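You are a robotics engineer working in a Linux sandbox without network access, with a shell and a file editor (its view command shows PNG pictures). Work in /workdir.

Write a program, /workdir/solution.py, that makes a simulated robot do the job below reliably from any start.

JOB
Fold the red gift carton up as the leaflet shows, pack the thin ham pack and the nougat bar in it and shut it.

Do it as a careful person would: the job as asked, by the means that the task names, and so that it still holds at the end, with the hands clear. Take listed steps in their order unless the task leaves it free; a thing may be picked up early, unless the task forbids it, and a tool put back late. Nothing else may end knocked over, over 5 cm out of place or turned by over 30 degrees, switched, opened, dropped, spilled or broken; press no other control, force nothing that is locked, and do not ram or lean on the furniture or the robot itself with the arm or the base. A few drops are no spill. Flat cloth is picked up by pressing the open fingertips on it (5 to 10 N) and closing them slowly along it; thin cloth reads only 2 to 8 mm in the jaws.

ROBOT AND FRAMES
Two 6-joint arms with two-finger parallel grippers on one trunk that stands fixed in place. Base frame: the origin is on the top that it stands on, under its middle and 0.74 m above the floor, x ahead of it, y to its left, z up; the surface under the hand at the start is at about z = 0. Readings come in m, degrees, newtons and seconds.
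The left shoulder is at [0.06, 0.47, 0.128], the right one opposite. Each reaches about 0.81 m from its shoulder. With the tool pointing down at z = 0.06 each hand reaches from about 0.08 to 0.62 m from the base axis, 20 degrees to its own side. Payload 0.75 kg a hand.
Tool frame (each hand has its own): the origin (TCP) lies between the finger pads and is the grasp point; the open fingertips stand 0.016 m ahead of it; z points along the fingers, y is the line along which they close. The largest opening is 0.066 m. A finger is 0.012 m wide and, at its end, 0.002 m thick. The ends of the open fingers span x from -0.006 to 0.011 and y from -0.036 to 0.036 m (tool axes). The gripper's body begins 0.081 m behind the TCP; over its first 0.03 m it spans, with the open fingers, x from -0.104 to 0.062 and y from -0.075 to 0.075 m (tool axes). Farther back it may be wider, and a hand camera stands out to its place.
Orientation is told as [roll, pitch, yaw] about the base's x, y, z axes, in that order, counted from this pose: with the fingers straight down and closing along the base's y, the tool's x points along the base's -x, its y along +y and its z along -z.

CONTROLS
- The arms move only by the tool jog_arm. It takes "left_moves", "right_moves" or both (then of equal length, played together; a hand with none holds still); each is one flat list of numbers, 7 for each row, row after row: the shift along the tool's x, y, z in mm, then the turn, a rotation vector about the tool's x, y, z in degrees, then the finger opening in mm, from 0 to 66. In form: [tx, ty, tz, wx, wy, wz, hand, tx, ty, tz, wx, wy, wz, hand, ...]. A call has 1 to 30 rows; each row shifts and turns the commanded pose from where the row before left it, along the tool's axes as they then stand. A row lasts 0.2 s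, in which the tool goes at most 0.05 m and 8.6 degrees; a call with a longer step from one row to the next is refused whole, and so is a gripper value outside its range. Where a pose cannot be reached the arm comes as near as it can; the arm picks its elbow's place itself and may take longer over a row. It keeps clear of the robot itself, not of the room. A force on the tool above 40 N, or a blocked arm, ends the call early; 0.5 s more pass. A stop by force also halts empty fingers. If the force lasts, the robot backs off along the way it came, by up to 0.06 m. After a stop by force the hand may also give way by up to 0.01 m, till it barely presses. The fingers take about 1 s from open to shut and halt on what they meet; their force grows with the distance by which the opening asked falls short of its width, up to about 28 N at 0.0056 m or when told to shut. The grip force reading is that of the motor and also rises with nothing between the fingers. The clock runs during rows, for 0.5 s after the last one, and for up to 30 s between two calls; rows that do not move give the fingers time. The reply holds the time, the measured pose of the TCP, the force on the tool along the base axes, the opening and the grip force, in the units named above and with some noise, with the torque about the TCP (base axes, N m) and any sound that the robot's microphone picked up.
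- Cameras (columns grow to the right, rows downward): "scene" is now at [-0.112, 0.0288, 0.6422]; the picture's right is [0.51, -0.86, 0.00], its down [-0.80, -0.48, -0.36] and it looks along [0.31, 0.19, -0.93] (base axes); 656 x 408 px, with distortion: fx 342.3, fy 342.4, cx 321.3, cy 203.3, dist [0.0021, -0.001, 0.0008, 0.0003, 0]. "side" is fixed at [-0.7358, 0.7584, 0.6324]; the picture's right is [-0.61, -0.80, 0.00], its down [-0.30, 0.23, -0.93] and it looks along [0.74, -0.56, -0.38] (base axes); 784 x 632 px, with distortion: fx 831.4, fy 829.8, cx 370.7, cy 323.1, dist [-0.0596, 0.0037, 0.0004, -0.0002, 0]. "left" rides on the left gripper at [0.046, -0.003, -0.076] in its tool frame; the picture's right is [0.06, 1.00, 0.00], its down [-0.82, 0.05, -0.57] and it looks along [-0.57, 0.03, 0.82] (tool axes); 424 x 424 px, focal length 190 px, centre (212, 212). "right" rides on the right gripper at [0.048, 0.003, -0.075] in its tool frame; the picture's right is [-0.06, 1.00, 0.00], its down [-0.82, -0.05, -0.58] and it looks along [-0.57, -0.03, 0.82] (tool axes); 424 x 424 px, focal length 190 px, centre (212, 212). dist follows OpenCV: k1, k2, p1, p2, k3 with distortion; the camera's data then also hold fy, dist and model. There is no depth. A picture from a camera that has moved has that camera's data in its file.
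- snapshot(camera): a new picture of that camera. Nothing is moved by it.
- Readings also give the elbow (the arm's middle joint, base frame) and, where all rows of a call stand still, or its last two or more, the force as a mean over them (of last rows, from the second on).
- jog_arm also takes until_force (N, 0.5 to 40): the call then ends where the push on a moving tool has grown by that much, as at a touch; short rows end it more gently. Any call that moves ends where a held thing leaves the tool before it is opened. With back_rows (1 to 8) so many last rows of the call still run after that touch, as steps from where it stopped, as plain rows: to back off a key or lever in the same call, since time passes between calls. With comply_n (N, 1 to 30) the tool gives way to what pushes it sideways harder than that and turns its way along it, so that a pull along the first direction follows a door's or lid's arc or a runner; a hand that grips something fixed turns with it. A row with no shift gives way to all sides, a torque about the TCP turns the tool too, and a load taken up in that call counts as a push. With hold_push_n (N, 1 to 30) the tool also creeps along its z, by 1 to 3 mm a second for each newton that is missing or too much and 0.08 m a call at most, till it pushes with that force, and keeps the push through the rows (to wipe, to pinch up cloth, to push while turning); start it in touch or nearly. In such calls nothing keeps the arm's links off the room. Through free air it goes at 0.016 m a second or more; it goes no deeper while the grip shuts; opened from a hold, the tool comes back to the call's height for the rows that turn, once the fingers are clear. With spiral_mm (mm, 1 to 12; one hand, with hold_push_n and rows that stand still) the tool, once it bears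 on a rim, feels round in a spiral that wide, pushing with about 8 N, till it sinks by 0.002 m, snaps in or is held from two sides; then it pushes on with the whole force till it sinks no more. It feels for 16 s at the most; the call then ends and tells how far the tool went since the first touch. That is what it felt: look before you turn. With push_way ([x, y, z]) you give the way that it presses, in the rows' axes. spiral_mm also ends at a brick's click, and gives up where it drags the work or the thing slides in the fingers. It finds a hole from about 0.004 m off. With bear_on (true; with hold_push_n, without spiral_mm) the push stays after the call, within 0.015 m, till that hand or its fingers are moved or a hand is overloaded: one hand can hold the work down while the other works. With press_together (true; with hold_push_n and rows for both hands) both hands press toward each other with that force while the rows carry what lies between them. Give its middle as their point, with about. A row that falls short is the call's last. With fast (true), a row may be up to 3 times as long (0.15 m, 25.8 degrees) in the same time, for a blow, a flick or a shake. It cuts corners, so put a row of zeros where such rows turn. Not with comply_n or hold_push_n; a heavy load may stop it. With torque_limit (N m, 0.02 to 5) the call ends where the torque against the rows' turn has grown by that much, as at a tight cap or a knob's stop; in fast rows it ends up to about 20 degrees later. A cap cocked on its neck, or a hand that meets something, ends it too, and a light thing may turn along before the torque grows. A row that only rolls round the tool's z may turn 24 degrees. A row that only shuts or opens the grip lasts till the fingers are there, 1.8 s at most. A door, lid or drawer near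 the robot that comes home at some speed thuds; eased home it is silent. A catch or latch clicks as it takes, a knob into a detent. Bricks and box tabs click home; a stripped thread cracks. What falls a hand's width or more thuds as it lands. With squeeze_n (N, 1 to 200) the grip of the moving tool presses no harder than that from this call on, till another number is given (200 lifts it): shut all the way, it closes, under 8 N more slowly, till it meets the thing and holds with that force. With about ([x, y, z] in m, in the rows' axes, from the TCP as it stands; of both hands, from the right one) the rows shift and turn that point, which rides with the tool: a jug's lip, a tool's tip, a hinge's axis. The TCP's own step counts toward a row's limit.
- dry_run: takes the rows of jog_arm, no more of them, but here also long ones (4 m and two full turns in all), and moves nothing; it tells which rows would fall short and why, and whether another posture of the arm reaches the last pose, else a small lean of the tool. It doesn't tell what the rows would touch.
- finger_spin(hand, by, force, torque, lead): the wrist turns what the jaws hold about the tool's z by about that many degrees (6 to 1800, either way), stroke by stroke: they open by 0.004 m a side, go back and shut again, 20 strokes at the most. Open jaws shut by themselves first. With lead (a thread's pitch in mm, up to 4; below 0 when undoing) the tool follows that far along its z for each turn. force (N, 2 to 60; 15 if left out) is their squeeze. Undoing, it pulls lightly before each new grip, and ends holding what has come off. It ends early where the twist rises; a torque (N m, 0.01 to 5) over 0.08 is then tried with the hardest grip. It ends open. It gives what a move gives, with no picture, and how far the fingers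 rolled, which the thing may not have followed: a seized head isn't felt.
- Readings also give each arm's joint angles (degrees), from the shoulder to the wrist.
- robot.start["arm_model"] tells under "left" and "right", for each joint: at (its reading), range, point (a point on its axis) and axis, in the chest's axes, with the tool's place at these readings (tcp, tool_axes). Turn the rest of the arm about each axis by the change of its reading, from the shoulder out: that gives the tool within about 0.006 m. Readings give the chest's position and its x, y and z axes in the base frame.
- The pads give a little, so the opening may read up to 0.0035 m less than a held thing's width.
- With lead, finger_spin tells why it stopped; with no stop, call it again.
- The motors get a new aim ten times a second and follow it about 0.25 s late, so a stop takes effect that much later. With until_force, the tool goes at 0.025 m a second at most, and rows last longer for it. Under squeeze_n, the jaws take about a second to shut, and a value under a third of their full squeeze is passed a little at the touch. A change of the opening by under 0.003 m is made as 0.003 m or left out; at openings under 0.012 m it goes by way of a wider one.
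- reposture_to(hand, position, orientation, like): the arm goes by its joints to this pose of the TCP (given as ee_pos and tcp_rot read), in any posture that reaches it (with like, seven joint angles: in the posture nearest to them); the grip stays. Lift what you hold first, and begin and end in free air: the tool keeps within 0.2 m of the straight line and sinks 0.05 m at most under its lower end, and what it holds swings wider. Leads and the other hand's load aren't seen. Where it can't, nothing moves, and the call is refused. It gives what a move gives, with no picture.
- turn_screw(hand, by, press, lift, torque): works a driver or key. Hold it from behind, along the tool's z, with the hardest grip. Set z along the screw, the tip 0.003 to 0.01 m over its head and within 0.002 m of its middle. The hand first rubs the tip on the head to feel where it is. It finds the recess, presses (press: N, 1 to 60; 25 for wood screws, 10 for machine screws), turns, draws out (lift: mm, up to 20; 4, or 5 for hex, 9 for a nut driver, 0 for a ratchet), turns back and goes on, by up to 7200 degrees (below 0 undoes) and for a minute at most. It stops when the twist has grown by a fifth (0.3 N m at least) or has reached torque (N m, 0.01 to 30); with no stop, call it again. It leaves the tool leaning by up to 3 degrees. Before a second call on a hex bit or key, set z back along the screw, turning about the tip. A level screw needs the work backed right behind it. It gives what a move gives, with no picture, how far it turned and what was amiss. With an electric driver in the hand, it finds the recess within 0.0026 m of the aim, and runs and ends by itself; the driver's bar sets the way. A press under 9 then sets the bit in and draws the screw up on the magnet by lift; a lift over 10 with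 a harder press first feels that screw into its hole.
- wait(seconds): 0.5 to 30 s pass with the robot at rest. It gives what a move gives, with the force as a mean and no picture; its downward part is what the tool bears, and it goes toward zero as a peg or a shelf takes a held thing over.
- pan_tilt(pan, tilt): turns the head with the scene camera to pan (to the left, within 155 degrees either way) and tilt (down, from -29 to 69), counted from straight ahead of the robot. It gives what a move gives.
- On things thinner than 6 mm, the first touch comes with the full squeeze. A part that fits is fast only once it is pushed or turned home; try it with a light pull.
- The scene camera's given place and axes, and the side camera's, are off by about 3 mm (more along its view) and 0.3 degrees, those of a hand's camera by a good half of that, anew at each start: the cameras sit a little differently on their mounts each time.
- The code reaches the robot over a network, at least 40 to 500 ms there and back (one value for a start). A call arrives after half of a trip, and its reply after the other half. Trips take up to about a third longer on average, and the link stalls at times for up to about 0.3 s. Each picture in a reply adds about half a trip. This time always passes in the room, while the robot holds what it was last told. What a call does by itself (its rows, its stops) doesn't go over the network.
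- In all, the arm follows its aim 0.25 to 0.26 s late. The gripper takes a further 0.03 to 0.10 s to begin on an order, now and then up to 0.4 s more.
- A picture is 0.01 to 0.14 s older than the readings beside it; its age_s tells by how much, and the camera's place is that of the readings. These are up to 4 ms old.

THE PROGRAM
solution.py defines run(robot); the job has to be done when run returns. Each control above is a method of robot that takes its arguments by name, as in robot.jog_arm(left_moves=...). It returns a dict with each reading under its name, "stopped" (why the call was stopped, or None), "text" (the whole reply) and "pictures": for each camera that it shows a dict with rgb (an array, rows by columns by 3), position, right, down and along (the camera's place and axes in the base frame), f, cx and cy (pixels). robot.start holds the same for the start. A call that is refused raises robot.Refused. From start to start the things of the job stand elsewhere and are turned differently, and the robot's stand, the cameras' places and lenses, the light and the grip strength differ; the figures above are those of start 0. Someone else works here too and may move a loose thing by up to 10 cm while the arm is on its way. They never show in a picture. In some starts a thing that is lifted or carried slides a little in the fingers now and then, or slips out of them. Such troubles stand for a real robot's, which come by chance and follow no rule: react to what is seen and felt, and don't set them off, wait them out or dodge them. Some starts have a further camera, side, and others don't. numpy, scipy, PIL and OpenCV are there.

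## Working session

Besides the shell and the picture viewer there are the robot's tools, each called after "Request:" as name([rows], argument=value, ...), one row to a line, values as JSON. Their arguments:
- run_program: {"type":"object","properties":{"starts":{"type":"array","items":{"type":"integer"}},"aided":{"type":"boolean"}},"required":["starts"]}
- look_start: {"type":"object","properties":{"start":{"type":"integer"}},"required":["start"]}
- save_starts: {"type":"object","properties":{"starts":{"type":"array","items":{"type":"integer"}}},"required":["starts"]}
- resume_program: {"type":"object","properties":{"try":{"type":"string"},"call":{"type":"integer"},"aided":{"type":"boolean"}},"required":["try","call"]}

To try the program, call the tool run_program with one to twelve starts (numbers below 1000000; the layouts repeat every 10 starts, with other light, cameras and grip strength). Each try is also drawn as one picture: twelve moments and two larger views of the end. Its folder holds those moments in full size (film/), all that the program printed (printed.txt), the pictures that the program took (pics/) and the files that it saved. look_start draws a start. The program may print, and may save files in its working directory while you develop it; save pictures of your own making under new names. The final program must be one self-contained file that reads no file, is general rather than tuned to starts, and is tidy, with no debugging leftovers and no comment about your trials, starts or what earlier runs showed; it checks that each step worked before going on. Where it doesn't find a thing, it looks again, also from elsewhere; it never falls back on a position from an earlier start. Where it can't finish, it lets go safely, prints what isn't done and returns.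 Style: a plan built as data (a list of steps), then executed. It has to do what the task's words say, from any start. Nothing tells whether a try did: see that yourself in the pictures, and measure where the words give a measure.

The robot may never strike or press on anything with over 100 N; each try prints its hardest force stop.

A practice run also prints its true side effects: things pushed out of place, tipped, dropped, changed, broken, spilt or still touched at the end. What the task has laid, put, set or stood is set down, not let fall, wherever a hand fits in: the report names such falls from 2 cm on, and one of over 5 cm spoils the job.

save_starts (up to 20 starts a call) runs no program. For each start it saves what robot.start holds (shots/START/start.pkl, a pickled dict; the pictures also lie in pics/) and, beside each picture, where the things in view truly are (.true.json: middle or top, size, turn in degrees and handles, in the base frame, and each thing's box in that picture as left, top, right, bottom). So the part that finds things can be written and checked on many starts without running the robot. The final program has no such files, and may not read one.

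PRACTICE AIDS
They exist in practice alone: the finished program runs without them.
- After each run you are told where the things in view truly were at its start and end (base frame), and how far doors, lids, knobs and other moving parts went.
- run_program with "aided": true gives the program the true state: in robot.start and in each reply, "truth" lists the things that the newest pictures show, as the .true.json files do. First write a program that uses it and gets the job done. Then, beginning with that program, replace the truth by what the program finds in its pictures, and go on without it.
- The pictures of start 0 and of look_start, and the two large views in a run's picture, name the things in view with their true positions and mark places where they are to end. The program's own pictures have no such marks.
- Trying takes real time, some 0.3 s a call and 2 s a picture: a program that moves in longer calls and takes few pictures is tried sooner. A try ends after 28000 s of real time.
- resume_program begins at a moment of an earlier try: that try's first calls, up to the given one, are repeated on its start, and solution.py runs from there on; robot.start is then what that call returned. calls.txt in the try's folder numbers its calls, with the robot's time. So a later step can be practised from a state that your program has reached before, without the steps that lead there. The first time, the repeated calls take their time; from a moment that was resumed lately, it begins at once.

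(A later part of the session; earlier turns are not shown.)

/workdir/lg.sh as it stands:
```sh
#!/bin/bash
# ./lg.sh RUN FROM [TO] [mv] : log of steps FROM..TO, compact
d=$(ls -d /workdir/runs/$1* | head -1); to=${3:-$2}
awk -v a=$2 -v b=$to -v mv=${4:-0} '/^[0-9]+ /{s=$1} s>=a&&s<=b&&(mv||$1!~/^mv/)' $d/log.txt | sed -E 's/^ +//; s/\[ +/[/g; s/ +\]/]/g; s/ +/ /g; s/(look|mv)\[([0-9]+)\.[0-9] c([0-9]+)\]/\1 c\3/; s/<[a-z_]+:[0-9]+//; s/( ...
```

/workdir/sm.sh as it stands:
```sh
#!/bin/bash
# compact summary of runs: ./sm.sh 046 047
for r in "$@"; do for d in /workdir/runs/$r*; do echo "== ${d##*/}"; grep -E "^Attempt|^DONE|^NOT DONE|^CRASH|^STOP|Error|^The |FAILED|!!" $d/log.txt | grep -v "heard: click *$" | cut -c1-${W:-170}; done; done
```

Request:
run_program(starts=[0,1,2,3,4,5,7,9], aided=true)

```text
start 0: the program ran to its end; ended at 1395 s after 525 calls; force stops 0; side effects: none; picture: runs/051_start0/film.png
truly, at the start (base frame, m): red gift carton middle [0.316, 0.006, 0.002], turned -80.0 degrees; thin ham pack middle [0.217, 0.285, 0.009], turned -9.0 degrees; red gift carton inside top [0.32, 0.006, 0.003], turned -80.0 degrees; nougat bar middle [0.104, -0.055, 0.008], turned 67.0 degrees; red gift carton right outer wall middle [0.336, -0.105, 0.002], turned to -0.0 degrees (shut 90.0, open 0.0); red gift carton right wall top middle [0.341, -0.135, 0.002], turned to -0.0 degrees (shut 90.0, open 0.0); red gift carton right inner wall middle [0.346, -0.163, 0.002], turned to -0.0 degrees (shut 90.0, open 0.0); red gift carton right back ear middle [0.401, -0.082, 0.002], turned to 0.0 degrees (shut 90.0, open 0.0); red gift carton right front ear middle [0.267, -0.106, 0.002], turned to -0.0 degrees (shut 90.0,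 open 0.0); red gift carton back wall middle [0.385, 0.018, 0.002], turned to -0.0 degrees (shut 90.0, open 0.0); red gift carton front wall middle [0.247, -0.007, 0.002], turned to 0.0 degrees (shut 90.0, open 0.0); gift box leaflet middle [0.626, 0.24, 0.133], turned -75.0 degrees; red gift carton right lid wing middle [0.469, -0.062, 0.002], turned to 0.0 degrees (shut 90.0, open 0.0); red gift carton lid middle [0.452, 0.03, 0.002], turned to -0.0 degrees (shut 90.0, open 0.0); red gift carton left inner wall middle [0.286, 0.174, 0.002], turned to -0.0 degrees (shut 90.0, open 0.0); red gift carton left lid wing middle [0.435, 0.122, 0.002], turned to 0.0 degrees (shut 90.0, open 0.0)
truly, at the end (base frame, m): red gift carton middle [0.309, -0.003, 0.002], turned -85.0 degrees; thin ham pack middle [0.312, 0.008, 0.012], turned -86.0 degrees; red gift carton inside top [0.313, -0.003, 0.003], turned -85.0 degrees; nougat bar middle [0.308, 0.036, 0.048], turned 95.0 degrees; barrel lid middle [0.31, -0.455, 0.014], turned -90.0 degrees; round nozzle middle [0.215, -0.488, 0.029], turned -90.0 degrees; sealing ring middle [0.31, -0.54, 0.005], turned -90.0 degrees; red gift carton left lid wing middle [0.354, 0.075, 0.1], turned to 90.2 degrees (shut 90.0, open 0.0); red gift carton right lid wing middle [0.366, -0.072, 0.1], turned to 92.9 degrees (shut 90.0, open 0.0); star nozzle middle [0.215, -0.553, 0.029], turned -90.0 degrees; red gift carton right wall top middle [0.316, -0.086, 0.054], turned to 92.8 degrees (shut 90.0, open 0.0); red gift carton left wall top middle [0.302, 0.079, 0.054], turned to 94.5 degrees (shut 90.0, open 0.0); red gift carton right outer wall middle [0.316, -0.089, 0.028], turned to 89.5 degrees (shut 90.0, open 0.0); red gift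 carton right front ear middle [0.291, -0.088, 0.027], turned to 89.3 degrees (shut 90.0, open 0.0); red gift carton right inner wall middle [0.315, -0.082, 0.029], turned to 86.4 degrees (shut 90.0, open 0.0); red gift carton right back ear middle [0.341, -0.083, 0.027], turned to 89.3 degrees (shut 90.0, open 0.0)
truly, parts that move: red gift carton right outer wall turns from 90 (shut) to 0 (open) degrees: -0 at the start, -0 to 90.7 on the way, 89.5 at the end; red gift carton right wall top turns from 90 (shut) to 0 (open) degrees: -0 at the start, -0.5 to 95.2 on the way, 92.8 at the end; red gift carton right inner wall turns from 90 (shut) to 0 (open) degrees: -0 at the start, -0.2 to 110 on the way, 86.4 at the end; red gift carton right back ear turns from 90 (shut) to 0 (open) degrees: 0 at the start, -1.1 to 160.7 on the way, 89.3 at the end; red gift carton right front ear turns from 90 (shut) to 0 (open) degrees: -0 at the start, -23.7 to 160.5 on the way, 89.3 at the end; red gift carton back wall turns from 90 (shut) to 0 (open) degrees: -0 at the start, -0 to 91.4 on the way, 89.1 at the end; red gift carton front wall turns from 90 (shut) to 0 (open) degrees: 0 at the start, 0 to 144.7 on the way, 89.3 at the end; red gift carton right lid wing turns from 90 (shut) to 0 (open) degrees: 0 at the start, 0 to 159.1 on the way, 92.9 at the end
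NOT DONE pack the nougat

start 1: the program ran to its end; ended at 1236 s after 473 calls; force stops 1, the hardest at 40 N; side effects: none; picture: runs/051_start1/film.png
truly, at the start (base frame, m): red gift carton middle [0.255, 0.159, 0.002], turned -147.0 degrees; thin ham pack middle [0.17, 0.354, 0.009], turned -167.0 degrees; red gift carton inside top [0.257, 0.156, 0.003], turned -147.0 degrees; nougat bar middle [0.089, -0.177, 0.008], turned 37.0 degrees; red gift carton right lid wing middle [0.252, -0.008, 0.002], turned to 0.0 degrees (shut 90.0, open 0.0); red gift carton lid middle [0.331, 0.043, 0.002], turned to -0.0 degrees (shut 90.0, open 0.0); red gift carton tuck flap middle [0.366, -0.011, 0.002], turned to -0.0 degrees (shut 90.0, open 0.0); red gift carton right back ear middle [0.208, 0.046, 0.002], turned to 0.0 degrees (shut 90.0, open 0.0); red gift carton back wall middle [0.293, 0.1, 0.002], turned to -0.0 degrees (shut 90.0, open 0.0); red gift carton left lid wing middle [0.408, 0.094, 0.002], turned to 0.0 degrees (shut 90.0, open 0.0); red gift carton right outer wall middle [0.161, 0.097, 0.002], turned to -0.0 degrees (shut 90.0, open 0.0); red gift carton right wall top middle [0.136, 0.081, 0.002], turned to -0.0 degrees (shut 90.0, open 0.0); red gift carton left back ear middle [0.377, 0.157, 0.002], turned to 0.0 degrees (shut 90.0, open 0.0); red gift carton right inner wall middle [0.111, 0.065, 0.002], turned to -0.0 degrees (shut 90.0, open 0.0); red gift carton right front ear middle [0.133, 0.161, 0.002], turned to -0.0 degrees (shut 90.0, open 0.0); red gift carton front wall middle [0.216, 0.217, 0.002], turned to 0.0 degrees (shut 90.0, open 0.0)
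truly, at the end (base frame, m): red gift carton middle [0.3, -0.036, 0.002], turned -85.0 degrees; thin ham pack middle [0.274, 0.477, 0.009], turned -89.0 degrees; red gift carton inside top [0.304, -0.035, 0.003], turned -85.0 degrees; nougat bar middle [0.087, -0.254, 0.008], turned 91.0 degrees; barrel lid middle [0.31, -0.405, 0.014], turned -90.0 degrees; round nozzle middle [0.215, -0.438, 0.029], turned -90.0 degrees; red gift carton right lid wing middle [0.346, -0.124, 0.096], turned to 18.6 degrees (shut 90.0, open 0.0); sealing ring middle [0.31, -0.49, 0.005], turned -90.0 degrees; star nozzle middle [0.215, -0.503, 0.029], turned -90.0 degrees; red gift carton right wall top middle [0.307, -0.118, 0.054], turned to 93.7 degrees (shut 90.0, open 0.0); red gift carton left inner wall middle [0.287, 0.102, 0.069], turned to 1.4 degrees (shut 90.0, open 0.0); red gift carton right outer wall middle [0.307, -0.121, 0.028], turned to 89.5 degrees (shut 90.0, open 0.0); red gift carton right front ear middle [0.282, -0.12, 0.027], turned to 89.3 degrees (shut 90.0, open 0.0); red gift carton right inner wall middle [0.307, -0.114, 0.028], turned to 85.6 degrees (shut 90.0, open 0.0); red gift carton right back ear middle [0.332, -0.115, 0.027], turned to 89.3 degrees (shut 90.0, open 0.0); nozzle block middle [0.215, -0.533, 0.027], turned -90.0 degrees
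truly, parts that move: red gift carton right lid wing turns from 90 (shut) to 0 (open) degrees: 0 at the start, -0.1 to 33.5 on the way, 18.6 at the end; red gift carton lid turns from 90 (shut) to 0 (open) degrees: -0 at the start, -1.8 to 22.8 on the way, 0.8 at the end; red gift carton tuck flap turns from 90 (shut) to 0 (open) degrees: -0 at the start, -0.2 to 2.3 on the way, -0.2 at the end; red gift carton right back ear turns from 90 (shut) to 0 (open) degrees: 0 at the start, -1.1 to 158.2 on the way, 89.3 at the end; red gift carton back wall turns from 90 (shut) to 0 (open) degrees: -0 at the start, -0 to 89.2 on the way, 89.2 at the end; red gift carton left lid wing turns from 90 (shut) to 0 (open) degrees: 0 at the start, -0.1 to 3 on the way, 3 at the end; red gift carton right outer wall turns from 90 (shut) to 0 (open) degrees: -0 at the start, -0.1 to 90.6 on the way, 89.5 at the end; red gift carton right wall top turns from 90 (shut) to 0 (open) degrees: -0 at the start, -0.4 to 95.2 on the way, 93.7 at the end
NOT DONE close the left end

start 2: the program ran to its end; ended at 1289 s after 493 calls; force stops 1, the hardest at 40 N; side effects: none; picture: runs/051_start2/film.png
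truly, at the start (base frame, m): red gift carton middle [0.17, 0.224, 0.002], turned -43.0 degrees; thin ham pack middle [0.202, 0.451, 0.009], turned 166.0 degrees; red gift carton inside top [0.173, 0.227, 0.003], turned -43.0 degrees; nougat bar middle [0.043, -0.119, 0.008], turned -24.0 degrees; red gift carton right inner wall middle [0.295, 0.106, 0.002], turned to -0.0 degrees (shut 90.0, open 0.0); red gift carton right wall top middle [0.274, 0.126, 0.002], turned to -0.0 degrees (shut 90.0, open 0.0); red gift carton right front ear middle [0.197, 0.105, 0.002], turned to -0.0 degrees (shut 90.0, open 0.0); red gift carton right outer wall middle [0.252, 0.147, 0.002], turned to -0.0 degrees (shut 90.0, open 0.0); red gift carton right back ear middle [0.29, 0.204, 0.002], turned to 0.0 degrees (shut 90.0, open 0.0); red gift carton tuck flap middle [0.309, 0.372, 0.002], turned to -0.0 degrees (shut 90.0, open 0.0); red gift carton front wall middle [0.122, 0.173, 0.002], turned to 0.0 degrees (shut 90.0, open 0.0); red gift carton lid middle [0.265, 0.325, 0.002], turned to -0.0 degrees (shut 90.0, open 0.0); red gift carton right lid wing middle [0.333, 0.26, 0.002], turned to 0.0 degrees (shut 90.0, open 0.0); red gift carton left lid wing middle [0.197, 0.388, 0.002], turned to 0.0 degrees (shut 90.0, open 0.0); red gift carton back wall middle [0.218, 0.275, 0.002], turned to -0.0 degrees (shut 90.0, open 0.0); gift box leaflet middle [0.611, 0.295, 0.133], turned -78.0 degrees
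truly, at the end (base frame, m): red gift carton middle [0.301, -0.012, 0.002], turned -86.0 degrees; thin ham pack middle [0.304, -0.013, 0.012], turned 93.0 degrees; red gift carton inside top [0.305, -0.011, 0.003], turned -86.0 degrees; nougat bar middle [0.3, 0.028, 0.048], turned -85.0 degrees; barrel lid middle [0.31, -0.405, 0.014], turned -90.0 degrees; round nozzle middle [0.21, -0.438, 0.029], turned -89.0 degrees; sealing ring middle [0.31, -0.49, 0.005], turned -90.0 degrees; star nozzle middle [0.212, -0.503, 0.029], turned -89.0 degrees; red gift carton right lid wing middle [0.358, -0.082, 0.1], turned to 92.0 degrees (shut 90.0, open 0.0); nozzle block middle [0.212, -0.533, 0.027], turned -89.0 degrees; red gift carton right wall top middle [0.306, -0.094, 0.054], turned to 93.4 degrees (shut 90.0, open 0.0); nozzle holder middle [0.312, -0.572, 0.016], turned -80.0 degrees; red gift carton left lid wing middle [0.348, 0.065, 0.099], turned to 93.9 degrees (shut 90.0, open 0.0); red gift carton right outer wall middle [0.307, -0.097, 0.028], turned to 89.5 degrees (shut 90.0, open 0.0); flat nozzle middle [0.213, -0.568, 0.029], turned -89.0 degrees; red gift carton right front ear middle [0.281, -0.096, 0.027], turned to 89.3 degrees (shut 90.0, open 0.0)
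truly, parts that move: red gift carton right inner wall turns from 90 (shut) to 0 (open) degrees: -0 at the start, -0 to 109.3 on the way, 85.8 at the end; red gift carton right wall top turns from 90 (shut) to 0 (open) degrees: -0 at the start, -0.3 to 95.3 on the way, 93.4 at the end; red gift carton right front ear turns from 90 (shut) to 0 (open) degrees: -0 at the start, -19.7 to 155 on the way, 89.3 at the end; red gift carton right outer wall turns from 90 (shut) to 0 (open) degrees: -0 at the start, -0 to 90.5 on the way, 89.5 at the end; red gift carton right back ear turns from 90 (shut) to 0 (open) degrees: 0 at the start, -1.1 to 156.6 on the way, 89.3 at the end; red gift carton tuck flap turns from 90 (shut) to 0 (open) degrees: -0 at the start, -5.4 to 94.3 on the way, 52.8 at the end; red gift carton front wall turns from 90 (shut) to 0 (open) degrees: 0 at the start, 0 to 143.2 on the way, 89.3 at the end; red gift carton lid turns from 90 (shut) to 0 (open) degrees: -0 at the start, -61.8 to 22.7 on the way, -33.6 at the end
NOT DONE pack the nougat

start 3: the program ran to its end; ended at 1454 s after 569 calls; force stops 0; side effects: none; picture: runs/051_start3/film.png
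truly, at the start (base frame, m): red gift carton middle [0.29, 0.275, 0.002], turned -149.0 degrees; thin ham pack middle [0.204, 0.503, 0.009], turned -162.0 degrees; red gift carton inside top [0.292, 0.271, 0.003], turned -149.0 degrees; nougat bar middle [0.098, -0.103, 0.008], turned 176.0 degrees; barrel lid middle [0.31, -0.405, 0.014], turned -90.0 degrees; sealing ring middle [0.31, -0.49, 0.005], turned -90.0 degrees; nozzle holder middle [0.312, -0.572, 0.016], turned -80.0 degrees; round nozzle middle [0.215, -0.437, 0.029], turned -90.0 degrees; star nozzle middle [0.215, -0.502, 0.029], turned -90.0 degrees; red gift carton front wall middle [0.253, 0.334, 0.002], turned to 0.0 degrees (shut 90.0, open 0.0); red gift carton left front ear middle [0.34, 0.386, 0.002], turned to -0.0 degrees (shut 90.0, open 0.0); nozzle block middle [0.215, -0.532, 0.027], turned -90.0 degrees; flat nozzle middle [0.215, -0.567, 0.029], turned -90.0 degrees; red gift carton left outer wall middle [0.386, 0.333, 0.002], turned to -0.0 degrees (shut 90.0, open 0.0); red gift carton left wall top middle [0.411, 0.349, 0.002], turned to -0.0 degrees (shut 90.0, open 0.0); red gift carton left inner wall middle [0.436, 0.364, 0.002], turned to -0.0 degrees (shut 90.0, open 0.0)
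truly, at the end (base frame, m): red gift carton middle [0.312, -0.005, 0.002], turned -90.0 degrees; thin ham pack middle [0.316, -0.005, 0.012], turned 90.0 degrees; red gift carton inside top [0.316, -0.005, 0.003], turned -90.0 degrees; nougat bar middle [0.314, 0.037, 0.049], turned 92.0 degrees; barrel lid middle [0.31, -0.405, 0.014], turned -90.0 degrees; round nozzle middle [0.215, -0.438, 0.029], turned -90.0 degrees; sealing ring middle [0.31, -0.49, 0.005], turned -90.0 degrees; star nozzle middle [0.215, -0.503, 0.029], turned -90.0 degrees; red gift carton right lid wing middle [0.365, -0.079, 0.1], turned to 89.8 degrees (shut 90.0, open 0.0); nozzle block middle [0.215, -0.533, 0.027], turned -90.0 degrees; red gift carton right wall top middle [0.313, -0.087, 0.054], turned to 93.0 degrees (shut 90.0, open 0.0); red gift carton left lid wing middle [0.364, 0.07, 0.1], turned to 92.2 degrees (shut 90.0, open 0.0); nozzle holder middle [0.312, -0.572, 0.016], turned -80.0 degrees; red gift carton left wall top middle [0.312, 0.078, 0.054], turned to 94.6 degrees (shut 90.0, open 0.0); flat nozzle middle [0.215, -0.568, 0.029], turned -90.0 degrees; red gift carton right outer wall middle [0.313, -0.091, 0.028], turned to 89.5 degrees (shut 90.0, open 0.0)
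truly, parts that move: red gift carton front wall turns from 90 (shut) to 0 (open) degrees: 0 at the start, 0 to 142.2 on the way, 89.2 at the end; red gift carton left front ear turns from 90 (shut) to 0 (open) degrees: -0 at the start, -16.8 to 152.9 on the way, 89.3 at the end; red gift carton left outer wall turns from 90 (shut) to 0 (open) degrees: -0 at the start, -0.2 to 90.5 on the way, 89.5 at the end; red gift carton left wall top turns from 90 (shut) to 0 (open) degrees: -0 at the start, -0.3 to 98.3 on the way, 94.6 at the end; red gift carton left inner wall turns from 90 (shut) to 0 (open) degrees: -0 at the start, -0 to 108.2 on the way, 84.6 at the end; red gift carton back wall turns from 90 (shut) to 0 (open) degrees: -0 at the start, -0.1 to 91.4 on the way, 89.2 at the end; red gift carton left back ear turns from 90 (shut) to 0 (open) degrees: 0 at the start, -5.5 to 156.3 on the way, 89.3 at the end; red gift carton right front ear turns from 90 (shut) to 0 (open) degrees: -0 at the start, -16.8 to 159.8 on the way, 89.3 at the end
NOT DONE pack the nougat

start 4: the program ran to its end; ended at 1316 s after 537 calls; force stops 2, the hardest at 40 N; side effects: none; picture: runs/051_start4/film.png
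truly, at the start (base frame, m): red gift carton middle [0.231, 0.181, 0.002], turned 82.0 degrees; thin ham pack middle [0.265, 0.525, 0.009], turned -87.0 degrees; red gift carton inside top [0.227, 0.181, 0.003], turned 82.0 degrees; nougat bar middle [0.285, -0.136, 0.008], turned -24.0 degrees; sealing ring middle [0.31, -0.49, 0.005], turned -90.0 degrees; barrel lid middle [0.31, -0.405, 0.014], turned -90.0 degrees; nozzle holder middle [0.312, -0.572, 0.016], turned -80.0 degrees; round nozzle middle [0.215, -0.437, 0.029], turned -90.0 degrees; star nozzle middle [0.215, -0.502, 0.029], turned -90.0 degrees; nozzle block middle [0.215, -0.532, 0.027], turned -90.0 degrees; flat nozzle middle [0.215, -0.567, 0.029], turned -90.0 degrees; red gift carton right inner wall middle [0.254, 0.351, 0.002], turned to -0.0 degrees (shut 90.0, open 0.0); red gift carton right wall top middle [0.25, 0.322, 0.002], turned to -0.0 degrees (shut 90.0, open 0.0); red gift carton right outer wall middle [0.246, 0.292, 0.002], turned to -0.0 degrees (shut 90.0, open 0.0); red gift carton right front ear middle [0.312, 0.272, 0.002], turned to -0.0 degrees (shut 90.0, open 0.0); red gift carton right back ear middle [0.177, 0.29, 0.002], turned to 0.0 degrees (shut 90.0, open 0.0)
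truly, at the end (base frame, m): red gift carton middle [0.305, -0.015, 0.002], turned -88.0 degrees; thin ham pack middle [0.309, -0.019, 0.012], turned 91.0 degrees; red gift carton inside top [0.309, -0.015, 0.003], turned -88.0 degrees; nougat bar middle [0.318, -0.005, 0.028], turned 97.0 degrees; barrel lid middle [0.31, -0.405, 0.014], turned -90.0 degrees; round nozzle middle [0.215, -0.437, 0.029], turned -90.0 degrees; sealing ring middle [0.31, -0.49, 0.005], turned -90.0 degrees; star nozzle middle [0.215, -0.502, 0.029], turned -90.0 degrees; nozzle block middle [0.215, -0.532, 0.027], turned -90.0 degrees; red gift carton right wall top middle [0.308, -0.098, 0.054], turned to 94.1 degrees (shut 90.0, open 0.0); nozzle holder middle [0.312, -0.572, 0.016], turned -80.0 degrees; flat nozzle middle [0.215, -0.567, 0.029], turned -90.0 degrees; red gift carton right outer wall middle [0.308, -0.101, 0.028], turned to 89.5 degrees (shut 90.0, open 0.0); red gift carton right front ear middle [0.282, -0.098, 0.027], turned to 89.3 degrees (shut 90.0, open 0.0); red gift carton right back ear middle [0.332, -0.097, 0.026], turned to 89.3 degrees (shut 90.0, open 0.0); red gift carton right inner wall middle [0.308, -0.094, 0.028], turned to 85.1 degrees (shut 90.0, open 0.0)
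truly, parts that move: red gift carton right inner wall turns from 90 (shut) to 0 (open) degrees: -0 at the start, -0 to 109.8 on the way, 85.1 at the end; red gift carton right wall top turns from 90 (shut) to 0 (open) degrees: -0 at the start, -0.3 to 95.5 on the way, 94.1 at the end; red gift carton right outer wall turns from 90 (shut) to 0 (open) degrees: -0 at the start, -0 to 90.5 on the way, 89.5 at the end; red gift carton right front ear turns from 90 (shut) to 0 (open) degrees: -0 at the start, -24.9 to 154.6 on the way, 89.3 at the end; red gift carton right back ear turns from 90 (shut) to 0 (open) degrees: 0 at the start, -1.2 to 154.4 on the way, 89.3 at the end; red gift carton front wall turns from 90 (shut) to 0 (open) degrees: 0 at the start, -0.4 to 145.1 on the way, 89.1 at the end; red gift carton right lid wing turns from 90 (shut) to 0 (open) degrees: 0 at the start, -0.3 to 160 on the way, 89.5 at the end; red gift carton back wall turns from 90 (shut) to 0 (open) degrees: -0 at the start, -0.1 to 91.5 on the way, 91.4 at the end

start 5: the program ran to its end; ended at 1293 s after 539 calls; force stops 1, the hardest at 40 N; side effects: none; picture: runs/051_start5/film.png
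truly, at the start (base frame, m): red gift carton middle [0.352, 0.146, 0.002], turned -37.0 degrees; thin ham pack middle [0.128, 0.218, 0.009], turned 68.0 degrees; red gift carton inside top [0.355, 0.149, 0.003], turned -37.0 degrees; nougat bar middle [0.291, -0.198, 0.008], turned 113.0 degrees; red gift carton right front ear middle [0.391, 0.03, 0.002], turned to -0.0 degrees (shut 90.0, open 0.0); red gift carton front wall middle [0.31, 0.09, 0.002], turned to 0.0 degrees (shut 90.0, open 0.0); red gift carton right outer wall middle [0.442, 0.077, 0.002], turned to -0.0 degrees (shut 90.0, open 0.0); red gift carton right wall top middle [0.465, 0.059, 0.002], turned to -0.0 degrees (shut 90.0, open 0.0); red gift carton right inner wall middle [0.488, 0.041, 0.002], turned to -0.0 degrees (shut 90.0, open 0.0); red gift carton right back ear middle [0.474, 0.138, 0.002], turned to 0.0 degrees (shut 90.0, open 0.0); red gift carton left front ear middle [0.231, 0.153, 0.002], turned to -0.0 degrees (shut 90.0, open 0.0); red gift carton left back ear middle [0.314, 0.261, 0.002], turned to 0.0 degrees (shut 90.0, open 0.0); red gift carton left lid wing middle [0.363, 0.312, 0.002], turned to 0.0 degrees (shut 90.0, open 0.0); red gift carton back wall middle [0.395, 0.201, 0.002], turned to -0.0 degrees (shut 90.0, open 0.0); red gift carton left wall top middle [0.24, 0.232, 0.002], turned to -0.0 degrees (shut 90.0, open 0.0); red gift carton left outer wall middle [0.263, 0.214, 0.002], turned to -0.0 degrees (shut 90.0, open 0.0)
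truly, at the end (base frame, m): red gift carton middle [0.307, -0.004, 0.002], turned -86.0 degrees; thin ham pack middle [0.311, -0.005, 0.012], turned 94.0 degrees; red gift carton inside top [0.311, -0.004, 0.003], turned -86.0 degrees; nougat bar middle [0.305, 0.037, 0.049], turned 96.0 degrees; barrel lid middle [0.31, -0.505, 0.014], turned -90.0 degrees; red gift carton right lid wing middle [0.364, -0.073, 0.1], turned to 94.9 degrees (shut 90.0, open 0.0); round nozzle middle [0.215, -0.538, 0.029], turned -90.0 degrees; red gift carton right wall top middle [0.313, -0.087, 0.054], turned to 93.3 degrees (shut 90.0, open 0.0); red gift carton left lid wing middle [0.353, 0.074, 0.1], turned to 90.9 degrees (shut 90.0, open 0.0); red gift carton right outer wall middle [0.313, -0.09, 0.028], turned to 89.5 degrees (shut 90.0, open 0.0); red gift carton right front ear middle [0.288, -0.089, 0.027], turned to 89.3 degrees (shut 90.0, open 0.0); red gift carton right back ear middle [0.338, -0.085, 0.027], turned to 89.3 degrees (shut 90.0, open 0.0); red gift carton right inner wall middle [0.313, -0.083, 0.028], turned to 85.9 degrees (shut 90.0, open 0.0); red gift carton left wall top middle [0.301, 0.078, 0.054], turned to 94.6 degrees (shut 90.0, open 0.0); red gift carton left outer wall middle [0.3, 0.081, 0.028], turned to 89.5 degrees (shut 90.0, open 0.0); red gift carton left back ear middle [0.326, 0.08, 0.027], turned to 89.3 degrees (shut 90.0, open 0.0)
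truly, parts that move: red gift carton right front ear turns from 90 (shut) to 0 (open) degrees: -0 at the start, -25.8 to 158.1 on the way, 89.3 at the end; red gift carton front wall turns from 90 (shut) to 0 (open) degrees: 0 at the start, 0 to 145.4 on the way, 89.2 at the end; red gift carton right outer wall turns from 90 (shut) to 0 (open) degrees: -0 at the start, -0 to 90.7 on the way, 89.5 at the end; red gift carton right wall top turns from 90 (shut) to 0 (open) degrees: -0 at the start, -0.3 to 94.7 on the way, 93.3 at the end; red gift carton right inner wall turns from 90 (shut) to 0 (open) degrees: -0 at the start, -0 to 109.1 on the way, 85.9 at the end; red gift carton right back ear turns from 90 (shut) to 0 (open) degrees: 0 at the start, -1.2 to 157.2 on the way, 89.3 at the end; red gift carton left front ear turns from 90 (shut) to 0 (open) degrees: -0 at the start, -25.8 to 155.6 on the way, 89.3 at the end; red gift carton left back ear turns from 90 (shut) to 0 (open) degrees: 0 at the start, -3.4 to 155.7 on the way, 89.3 at the end
NOT DONE pack the nougat

start 7: the program ran to its end; ended at 1227 s after 523 calls; force stops 3, the hardest at 40 N; side effects: none; picture: runs/051_start7/film.png
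truly, at the start (base frame, m): red gift carton middle [0.333, 0.192, 0.002], turned -67.0 degrees; thin ham pack middle [0.123, 0.2, 0.009], turned -159.0 degrees; red gift carton inside top [0.336, 0.194, 0.003], turned -67.0 degrees; nougat bar middle [0.215, -0.08, 0.008], turned 19.0 degrees; red gift carton right front ear middle [0.31, 0.072, 0.002], turned to -0.0 degrees (shut 90.0, open 0.0); red gift carton right inner wall middle [0.4, 0.035, 0.002], turned to -0.0 degrees (shut 90.0, open 0.0); red gift carton right wall top middle [0.389, 0.061, 0.002], turned to -0.0 degrees (shut 90.0, open 0.0); red gift carton right outer wall middle [0.377, 0.089, 0.002], turned to -0.0 degrees (shut 90.0, open 0.0); red gift carton front wall middle [0.269, 0.165, 0.002], turned to 0.0 degrees (shut 90.0, open 0.0); red gift carton right back ear middle [0.435, 0.126, 0.002], turned to 0.0 degrees (shut 90.0, open 0.0); red gift carton back wall middle [0.397, 0.22, 0.002], turned to -0.0 degrees (shut 90.0, open 0.0); red gift carton left inner wall middle [0.265, 0.35, 0.002], turned to -0.0 degrees (shut 90.0, open 0.0); red gift carton left wall top middle [0.276, 0.323, 0.002], turned to -0.0 degrees (shut 90.0, open 0.0); red gift carton left back ear middle [0.355, 0.312, 0.002], turned to 0.0 degrees (shut 90.0, open 0.0); red gift carton right lid wing middle [0.496, 0.161, 0.002], turned to 0.0 degrees (shut 90.0, open 0.0); red gift carton left outer wall middle [0.288, 0.295, 0.002], turned to -0.0 degrees (shut 90.0, open 0.0)
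truly, at the end (base frame, m): red gift carton middle [0.311, 0.001, 0.002], turned -85.0 degrees; thin ham pack middle [0.314, -0.001, 0.012], turned 94.0 degrees; red gift carton inside top [0.315, 0.002, 0.003], turned -85.0 degrees; nougat bar middle [0.312, 0.041, 0.048], turned 95.0 degrees; barrel lid middle [0.31, -0.405, 0.014], turned -90.0 degrees; round nozzle middle [0.215, -0.437, 0.029], turned -90.0 degrees; sealing ring middle [0.31, -0.49, 0.005], turned -90.0 degrees; star nozzle middle [0.215, -0.502, 0.029], turned -90.0 degrees; nozzle block middle [0.215, -0.532, 0.027], turned -90.0 degrees; red gift carton right lid wing middle [0.368, -0.068, 0.1], turned to 92.1 degrees (shut 90.0, open 0.0); red gift carton left lid wing middle [0.355, 0.079, 0.1], turned to 92.0 degrees (shut 90.0, open 0.0); red gift carton right wall top middle [0.319, -0.081, 0.054], turned to 92.6 degrees (shut 90.0, open 0.0); nozzle holder middle [0.312, -0.572, 0.016], turned -80.0 degrees; red gift carton left wall top middle [0.304, 0.084, 0.054], turned to 94.3 degrees (shut 90.0, open 0.0); flat nozzle middle [0.215, -0.567, 0.029], turned -90.0 degrees; red gift carton right outer wall middle [0.319, -0.084, 0.028], turned to 89.5 degrees (shut 90.0, open 0.0)
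truly, parts that move: red gift carton right front ear turns from 90 (shut) to 0 (open) degrees: -0 at the start, -27.4 to 161.4 on the way, 89.3 at the end; red gift carton right inner wall turns from 90 (shut) to 0 (open) degrees: -0 at the start, -0 to 109.7 on the way, 86.6 at the end; red gift carton right wall top turns from 90 (shut) to 0 (open) degrees: -0 at the start, -0.4 to 94.7 on the way, 92.6 at the end; red gift carton right outer wall turns from 90 (shut) to 0 (open) degrees: -0 at the start, -0 to 90.5 on the way, 89.5 at the end; red gift carton front wall turns from 90 (shut) to 0 (open) degrees: 0 at the start, 0 to 146 on the way, 89.3 at the end; red gift carton right back ear turns from 90 (shut) to 0 (open) degrees: 0 at the start, -1.2 to 156 on the way, 89.3 at the end; red gift carton back wall turns from 90 (shut) to 0 (open) degrees: -0 at the start, -0 to 91.4 on the way, 89.2 at the end; red gift carton left inner wall turns from 90 (shut) to 0 (open) degrees: -0 at the start, -0 to 109.3 on the way, 84.9 at the end
NOT DONE pack the nougat

start 9: the program ran to its end; ended at 251 s after 102 calls; force stops 1, the hardest at 40 N; side effects: gift right front ear is still touched; gift right roll is still touched; picture: runs/051_start9/film.png
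truly, at the start (base frame, m): red gift carton middle [0.306, 0.181, 0.002], turned 121.0 degrees; thin ham pack middle [0.32, 0.498, 0.009], turned 95.0 degrees; red gift carton inside top [0.302, 0.179, 0.003], turned 121.0 degrees; nougat bar middle [0.31, -0.115, 0.008], turned -114.0 degrees; sealing ring middle [0.31, -0.49, 0.005], turned -90.0 degrees; barrel lid middle [0.31, -0.405, 0.014], turned -90.0 degrees; nozzle holder middle [0.312, -0.572, 0.016], turned -80.0 degrees; star nozzle middle [0.215, -0.502, 0.029], turned -90.0 degrees; round nozzle middle [0.215, -0.437, 0.029], turned -90.0 degrees; nozzle block middle [0.215, -0.532, 0.027], turned -90.0 degrees; flat nozzle middle [0.215, -0.567, 0.029], turned -90.0 degrees; red gift carton right front ear middle [0.313, 0.302, 0.002], turned to -0.0 degrees (shut 90.0, open 0.0); red gift carton right inner wall middle [0.218, 0.328, 0.002], turned to -0.0 degrees (shut 90.0, open 0.0); red gift carton right wall top middle [0.233, 0.303, 0.002], turned to -0.0 degrees (shut 90.0, open 0.0); red gift carton right outer wall middle [0.248, 0.277, 0.002], turned to -0.0 degrees (shut 90.0, open 0.0); red gift carton right back ear middle [0.195, 0.232, 0.002], turned to 0.0 degrees (shut 90.0, open 0.0)
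truly, at the end (base frame, m): red gift carton middle [0.366, 0.235, 0.193], turned 136.0 degrees; thin ham pack middle [0.32, 0.498, 0.009], turned 95.0 degrees; red gift carton inside top [0.364, 0.233, 0.195], turned 136.0 degrees; nougat bar middle [0.091, -0.256, 0.008], turned -89.0 degrees; red gift carton right wall top middle [0.261, 0.33, 0.195], turned to 0.6 degrees (shut 90.0, open 0.0); red gift carton right outer wall middle [0.284, 0.311, 0.197], turned to -10.1 degrees (shut 90.0, open 0.0); red gift carton right front ear middle [0.336, 0.352, 0.176], turned to 9.7 degrees (shut 90.0, open 0.0); red gift carton right inner wall middle [0.239, 0.349, 0.193], turned to 0.0 degrees (shut 90.0, open 0.0); red gift carton right back ear middle [0.251, 0.258, 0.227], turned to 0.1 degrees (shut 90.0, open 0.0); red gift carton front wall middle [0.408, 0.283, 0.164], turned to -3.2 degrees (shut 90.0, open 0.0); red gift carton back wall middle [0.323, 0.187, 0.219], turned to -0.2 degrees (shut 90.0, open 0.0); red gift carton right lid wing middle [0.213, 0.204, 0.253], turned to 0.2 degrees (shut 90.0, open 0.0); barrel lid middle [0.31, -0.405, 0.014], turned -90.0 degrees; red gift carton lid middle [0.28, 0.14, 0.245], turned to -0.7 degrees (shut 90.0, open 0.0); round nozzle middle [0.215, -0.437, 0.029], turned -90.0 degrees; red gift carton left front ear middle [0.48, 0.212, 0.157], turned to 0.1 degrees (shut 90.0, open 0.0)
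truly, parts that move: red gift carton right front ear turns from 90 (shut) to 0 (open) degrees: -0 at the start, -0.1 to 9.7 on the way, 9.7 at the end; red gift carton right inner wall turns from 90 (shut) to 0 (open) degrees: -0 at the start, -0 to -0 on the way, 0 at the end; red gift carton right wall top turns from 90 (shut) to 0 (open) degrees: -0 at the start, -0 to 1.2 on the way, 0.6 at the end; red gift carton right outer wall turns from 90 (shut) to 0 (open) degrees: -0 at the start, -10.1 to -0 on the way, -10.1 at the end; red gift carton right back ear turns from 90 (shut) to 0 (open) degrees: 0 at the start, 0 to 0.1 on the way, 0.1 at the end; red gift carton front wall turns from 90 (shut) to 0 (open) degrees: 0 at the start, -3.2 to 3 on the way, -3.2 at the end; red gift carton back wall turns from 90 (shut) to 0 (open) degrees: -0 at the start, -1.4 to 0.1 on the way, -0.2 at the end; red gift carton right lid wing turns from 90 (shut) to 0 (open) degrees: 0 at the start, 0 to 0.2 on the way, 0.2 at the end
NOT DONE slide the blank between the arms
```

```bash
cd /workdir; W=200 ./sm.sh 051
```

```text
== 051_start0
Attempt 1 to lift the right end flap failed: the right wall top stands at 1 degrees.
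Attempt 1 to close the right end failed: the right end hasn't clicked home.
Attempt 1 to pack the nougat failed: the nougat bar isn't seen in the carton.
Attempt 2 to pack the nougat failed: the nougat bar isn't seen.
Attempt 3 to pack the nougat failed: the nougat bar isn't seen.
Attempt 4 to pack the nougat failed: the nougat bar isn't seen.
NOT DONE from pack the nougat
== 051_start1
Attempt 1 to put the nougat bar aside failed: the nougat bar has been moved.
      !! 247.6 jog_arm drag:974<turn_blank:1009 stopped in row 5 (right hand): the force on the tool passed its limit at 40 N (the readings are from after the stop); the commanded pose is now the meas
Attempt 1 to slide the blank between the arms failed: a move ended early (stopped in row 5 (right hand): the force on the tool passed its limit at 40 N (the readings are from after the stop)).
Attempt 1 to close the right end failed: the right end hasn't clicked home.
Attempt 1 to fold the left back ear in failed: the left back ear stands at 33 degrees.
Attempt 1 to close the left end failed: the left end hasn't clicked home.
Attempt 2 to close the left end failed: the left end hasn't clicked home.
Attempt 3 to close the left end failed: the left end hasn't clicked home.
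Attempt 4 to close the left end failed: the left end hasn't clicked home.
NOT DONE from close the left end
== 051_start2
Attempt 1 to pack the nougat failed: the nougat bar isn't seen in the carton.
      !! 1193.3 jog_arm pick:895<pack:1358 stopped in row 6 (right hand): the force on the tool passed its limit at 40 N (the readings are from after the stop); the commanded pose is now the measured 
Attempt 2 to pack the nougat failed: a move ended early (stopped in row 6 (right hand): the force on the tool passed its limit at 40 N (the readings are from after the stop)).
Attempt 3 to pack the nougat failed: the nougat bar has been moved.
Attempt 4 to pack the nougat failed: the nougat bar has been moved.
NOT DONE from pack the nougat
== 051_start3
Attempt 1 to lift the right end flap failed: the right wall top stands at 7 degrees.
Attempt 1 to close the right end failed: the right end hasn't clicked home.
      !! 1217.6 jog_arm pack:1360 stopped in row 8 (left hand): the held thing left the tool; the commanded pose is now the measured one | stopped
Attempt 1 to pack the ham failed: a move ended early (stopped in row 8 (left hand): the held thing left the tool).
Attempt 1 to pack the nougat failed: the nougat bar isn't seen in the carton.
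Attempt 2 to pack the nougat failed: the nougat bar has been moved.
Attempt 3 to pack the nougat failed: the nougat bar has been moved.
Attempt 4 to pack the nougat failed: the nougat bar has been moved.
NOT DONE from pack the nougat
== 051_start4
      !! 189.9 jog_arm drag:974<turn_blank:1009 stopped in row 4 (left hand): the force on the tool passed its limit at 40 N (the readings are from after the stop); the commanded pose is now the measu
Attempt 1 to slide the blank between the arms failed: a move ended early (stopped in row 4 (left hand): the force on the tool passed its limit at 40 N (the readings are from after the stop)).
      !! 237.2 jog_arm drag:974<turn_blank:1009 stopped in row 4 (left hand): the force on the tool passed its limit at 40 N (the readings are from after the stop); the commanded pose is now the measu
Attempt 2 to slide the blank between the arms failed: a move ended early (stopped in row 4 (left hand): the force on the tool passed its limit at 40 N (the readings are from after the stop)).
      !! 973.3 jog_arm close_end:1252 stopped in row 8 (left hand): the held thing left the tool; the commanded pose is now the measured one | stopped
Attempt 1 to pack the nougat failed: the nougat bar isn't where it was.
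DONE 1315.8 {'B': 92, 'Lo': 90, 'Ro': 90, 'F': 88, 'Lfe': 88, 'Rfe': 90, 'lid': 92, 'Rbe': 89, 'Rt': 96, 'Ri': 84, 'tuck': 88, 'Lbe': 89, 'Lt': 95, 'Li': 84, 'Lw': 160, 'Rw': 90}
== 051_start5
      !! 213.7 jog_arm drag:974<turn_blank:1009 stopped in row 4 (left hand): the force on the tool passed its limit at 40 N (the readings are from after the stop); the commanded pose is now the measu
Attempt 1 to slide the blank between the arms failed: a move ended early (stopped in row 4 (left hand): the force on the tool passed its limit at 40 N (the readings are from after the stop)).
Attempt 1 to pack the nougat failed: the nougat bar isn't seen in the carton.
Attempt 2 to pack the nougat failed: the nougat bar isn't seen.
Attempt 3 to pack the nougat failed: the nougat bar isn't seen.
Attempt 4 to pack the nougat failed: the nougat bar isn't seen.
NOT DONE from pack the nougat
== 051_start7
Attempt 1 to put the ham pack aside failed: the ham pack isn't where it was.
      !! 259.5 jog_arm drag:974<turn_blank:1009 stopped in row 3 (left hand): the force on the tool passed its limit at 40 N (the readings are from after the stop); the commanded pose is now the measu
Attempt 1 to slide the blank between the arms failed: a move ended early (stopped in row 3 (left hand): the force on the tool passed its limit at 40 N (the readings are from after the stop)).
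      !! 288.3 jog_arm drag:974<turn_blank:1009 stopped in row 3 (left hand): the force on the tool passed its limit at 40 N (the readings are from after the stop); the commanded pose is now the measu
Attempt 2 to slide the blank between the arms failed: a move ended early (stopped in row 3 (left hand): the force on the tool passed its limit at 40 N (the readings are from after the stop)).
      !! 317.1 jog_arm drag:974<turn_blank:1009 stopped in row 3 (left hand): the force on the tool passed its limit at 40 N (the readings are from after the stop); the commanded pose is now the measu
Attempt 3 to slide the blank between the arms failed: a move ended early (stopped in row 3 (left hand): the force on the tool passed its limit at 40 N (the readings are from after the stop)).
Attempt 1 to pack the nougat failed: the nougat bar isn't seen in the carton.
Attempt 2 to pack the nougat failed: the nougat bar has been moved.
Attempt 3 to pack the nougat failed: the nougat bar has been moved.
Attempt 4 to pack the nougat failed: the nougat bar has been moved.
NOT DONE from pack the nougat
== 051_start9
      !! 205.6 jog_arm drag:974<turn_blank:1009 stopped in row 4 (right hand): the force on the tool passed its limit at 40 N (the readings are from after the stop); the commanded pose is now the meas
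Attempt 1 to slide the blank between the arms failed: a move ended early (stopped in row 4 (right hand): the force on the tool passed its limit at 40 N (the readings are from after the stop)).
   look[227.1 c88] slide_blank:1019 FAILED fit=(np.int64(65), np.float64(0.22184300341296928))  F=-2 Rfe=4 Ro=-7 moved[ 177.4 -102.9   12. ] tilt=24
Attempt 2 to slide the blank between the arms failed: the carton isn't seen in the shape that it should have.
   look[235.0 c93] slide_blank:1019 FAILED fit=(np.int64(49), np.float64(0.16896551724137931))  Rfe=6 moved[-6.5 -9.   2. ] tilt=23
Attempt 3 to slide the blank between the arms failed: the carton isn't seen in the shape that it should have.
   look[243.0 c98] slide_blank:1019 FAILED fit=(np.int64(54), np.float64(0.1836734693877551))  Rfe=8 Ro=-9 moved[-5.4 -7.3  2. ] tilt=23
Attempt 4 to slide the blank between the arms failed: the carton isn't seen in the shape that it should have.
NOT DONE from slide the blank between the arms
```

```bash
cd /workdir; ./lg.sh 051_start3 21 22 1 | head -70
```

```text
21 pack the ham [1181.2 c432 cpu30]
c433 release:1063 l to[120 -50 100] e[-2.5 -0.3 1.3] F[-4 2 0] w0.0 
c434 park:724 l to[340 10 190] e[-3.1 2 3.5] F[-1 2 0] w0.0 
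c435 park:724 r to[340 10 190] e[-0.1 1.8 3.5] F[-1 1 -2] w65.8 
look c436 pack:1351 err[-0.2 -3.4 -0.6] n210/0.95 ~B:89 ~lid:-31 tuck=52
find[c437] locate:850 ham pack r520 0.87 at[197.8 503.6 -160] err[5.7 -2.5 2]
c438 pick:892 l to[198 504 100] e[3.2 0.6 3.9] F[2 1 2] w65.7 
find[c439] look_down_at:879 ham pack r60 0.78 at[199.2 499.8 -160] err[5.5 1.5 2]
find[c439] look_down_at:880 ham pack r8 0.80 at[197 500.2 -162] err[7.5 0.5 0]
c440 grasp_for:868 l to[197 500 100] e[2.2 1.2 4.4] F[3 0 1] w65.7 
dry left hand would fall short: row 1 (row 1: the arm would meet the robot's body; short by 0.019 m and 0.0 degrees; no clear posture reaches the last pose from here; it 
c443 pick:895 l to[197 500 28] e[4.4 0.1 3] F[1 -1 2] w65.7 
find[c444] look_down_at:879 ham pack r60 0.77 at[197 500.2 -160] err[7.5 0.5 2]
find[c444] look_down_at:880 ham pack r8 0.78 at[197.6 501.4 -162] err[6.5 -0.5 0]
c445 pick:898 l to[197 500 8] e[5.4 0.1 3.9] F[2 -0 2] w65.7 
c446 pick:899 l to[197 500 8] e[3.3 -0.4 2.7] F[2 0 3] w37.7 
c447 pick:901 l to[197 500 40] e[3.1 0.4 2.1] F[0 -2 -4] w37.9 
look c448 pack:1359 err[0.1 -3.4 -0.5] n200/0.93 ~B:88 ~lid:-30 
!! 1217.6 jog_arm pack:1360 stopped in row 8 (left hand): the held thing left the tool
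Attempt 1 to pack the ham failed: a move ended early (stopped in row 8 (left hand): the held thing left the tool).
c452 withdraw:1450 l to[472 -65 51] e[0.2 0.6 0.2] F[1 1 -1] w10.8 
c453 withdraw:1452 l to[471 -45 117] e[0.2 -0.4 0.2] F[1 -1 -2] w10.8 
c454 park:724 l to[340 10 190] e[-0.6 0.7 0.2] F[-0 -0 -2] w10.8 
c455 withdraw:1450 r to[332 11 197] e[-0.1 0.2 0.2] F[0 1 0] w65.8 
c456 park:724 r to[340 10 190] e[-0.8 -0.5 -0.8] F[-1 3 1] w65.8 
c457 park:724 l to[340 10 190] e[-0.3 1 0.1] F[-2 3 2] w10.8 
c458 park:724 r to[340 10 190] e[-1.2 -1 -0.1] F[0 -1 -2] w65.8 
look c459 pack:1351 err[0.1 -3.5 -0.7] n189/0.94 ~B:88 ~lid:-31 
c461 pack:1354 l to[-0 -3 85] e[4.2 1.1 -2] F[6 -3 -1] w44.8 
find[c462] lies_inside:1333 ham pack r24 0.14 at[284.2 -28.2 81.3] err[-55.2 525.2 -98.7]
c463 leave:1344 l to[150 -90 110] e[-1 2.7 1] F[-2 2 0] w44.8 
c464 park:724 l to[340 10 190] e[0.6 1.7 0.9] F[-1 4 0] w44.8 
find[c465] locate:850 ham pack r520 0.89 at[224 500 -180] err[5 -3 0]
c466 pick:892 l to[224 500 100] e[-0.6 0.7 0.2] F[2 1 2] w63.8 
find[c467] look_down_at:879 ham pack r60 0.81 at[220 496 -180] err[9 1 0]
find[c467] look_down_at:880 ham pack r8 0.83 at[221 497 -180] err[8 0 0]
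c468 grasp_for:868 l to[221 497 100] e[-1.5 1.8 -0.4] F[3 1 1] w63.8 
c470 pick:895 l to[221 497 28] e[-2.9 1 -1.3] F[0 2 1] w63.8 
find[c471] look_down_at:879 ham pack r60 0.77 at[221 497 -180] err[8 0 0]
find[c471] look_down_at:880 ham pack r8 0.79 at[221 497 -180] err[8 0 0]
c472 pick:898 l to[221 497 8] e[-2.4 1 -0.5] F[1 1 1] w63.8 
c473 pick:899 l to[221 497 8] e[-3.4 0.7 -1.9] F[2 1 2] w37.9 
c474 pick:901 l to[221 497 40] e[-2 0.7 -1.8] F[-0 0 -2] w37.9 
look c475 pack:1359 err[0 -3.3 -0.6] n202/0.94 ~B:88 ~lid:-30 
c477 pack:1360 l to[-0 -3 85] e[4.1 0.5 -2.1] F[6 -3 -1] w37.9 
look c478 pack:1362 err[-0 -3.4 -0.5] n129/0.93 ~B:88 ~lid:-31 
find[c479] pack:1364 ham pack r45 0.76 at[309.2 -10 90.5] err[3.1 4.8 -0.5]
c480 pack:1366 l to[6 2 13] e[0.8 -0 -2.6] F[-1 0 1] w37.9 
c481 let_go_of:912 l to[6 2 13] e[0.7 -0.4 -2.6] F[-0 0 0] w44.0 
c482 pack:1368 l to[-0 -3 95] e[1.1 -0.2 -2.7] F[6 -3 -1] w44.8 
find[c483] lies_inside:1333 ham pack r24 0.72 at[311.5 -2.1 90.5] err[6 3.4 -0.5]
c484 leave:1344 l to[150 -90 110] e[-0.8 1.6 -2.3] F[-4 1 -1] w44.8 
c485 park:724 l to[340 10 190] e[-1.1 -0 0.8] F[-2 3 1] w44.8 
22 pack the nougat [1292.7 c485 cpu34]
c486 park:724 l to[340 10 190] e[-0.3 0.4 -0.6] F[-2 3 2] w44.8 
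c487 park:724 r to[340 10 190] e[-0.1 -0.1 -0.1] F[-2 2 2] w65.8 
look c488 pack:1351 err[-0.3 -3.5 -0.5] n188/0.92 ~B:88 ~lid:-32 moved[-2 -2 1]
find[c489] locate:850 nougat bar r520 0.90 at[92 -260 90] err[-1 5 0]
c490 pick:892 r to[92 -260 100] e[2 0.1 0.2] F[1 3 2] w65.8 
find[c491] look_down_at:879 nougat bar r60 0.89 at[92 -260 90] err[-1 5 0]
find[c491] look_down_at:880 nougat bar r8 0.92 at[92 -259 90] err[-0 5 0]
c492 grasp_for:868 r to[92 -259 100] e[2.3 0.3 -0.1] F[0 -2 -1] w65.8 
c494 pick:895 r to[92 -259 28] e[2.3 -0.9 -1.4] F[1 -0 2] w65.8 
find[c495] look_down_at:879 nougat bar r60 0.87 at[92 -259 90] err[-0 5 0]
find[c495] look_down_at:880 nougat bar r8 0.90 at[92 -259 90] err[-0 5 0]
c496 pick:898 r to[92 -259 8] e[0.6 -1.8 -1] F[-0 -0 2] w65.8 
c497 pick:899 r to[92 -259 8] e[0.3 -2.7 -2.9] F[2 1 2] w32.6 
c498 pick:901 r to[92 -259 40] e[0 -1 -1.6] F[0 -1 -3] w32.6 
look c499 pack:1359 err[-0.8 -3.6 -0.5] n206/0.93 ~B:89 ~lid:-31 
c500 pack:1360 r to[-0 -3 85] e[4.6 -1.5 -2.3] F[5 -3 -1] w32.6 
```

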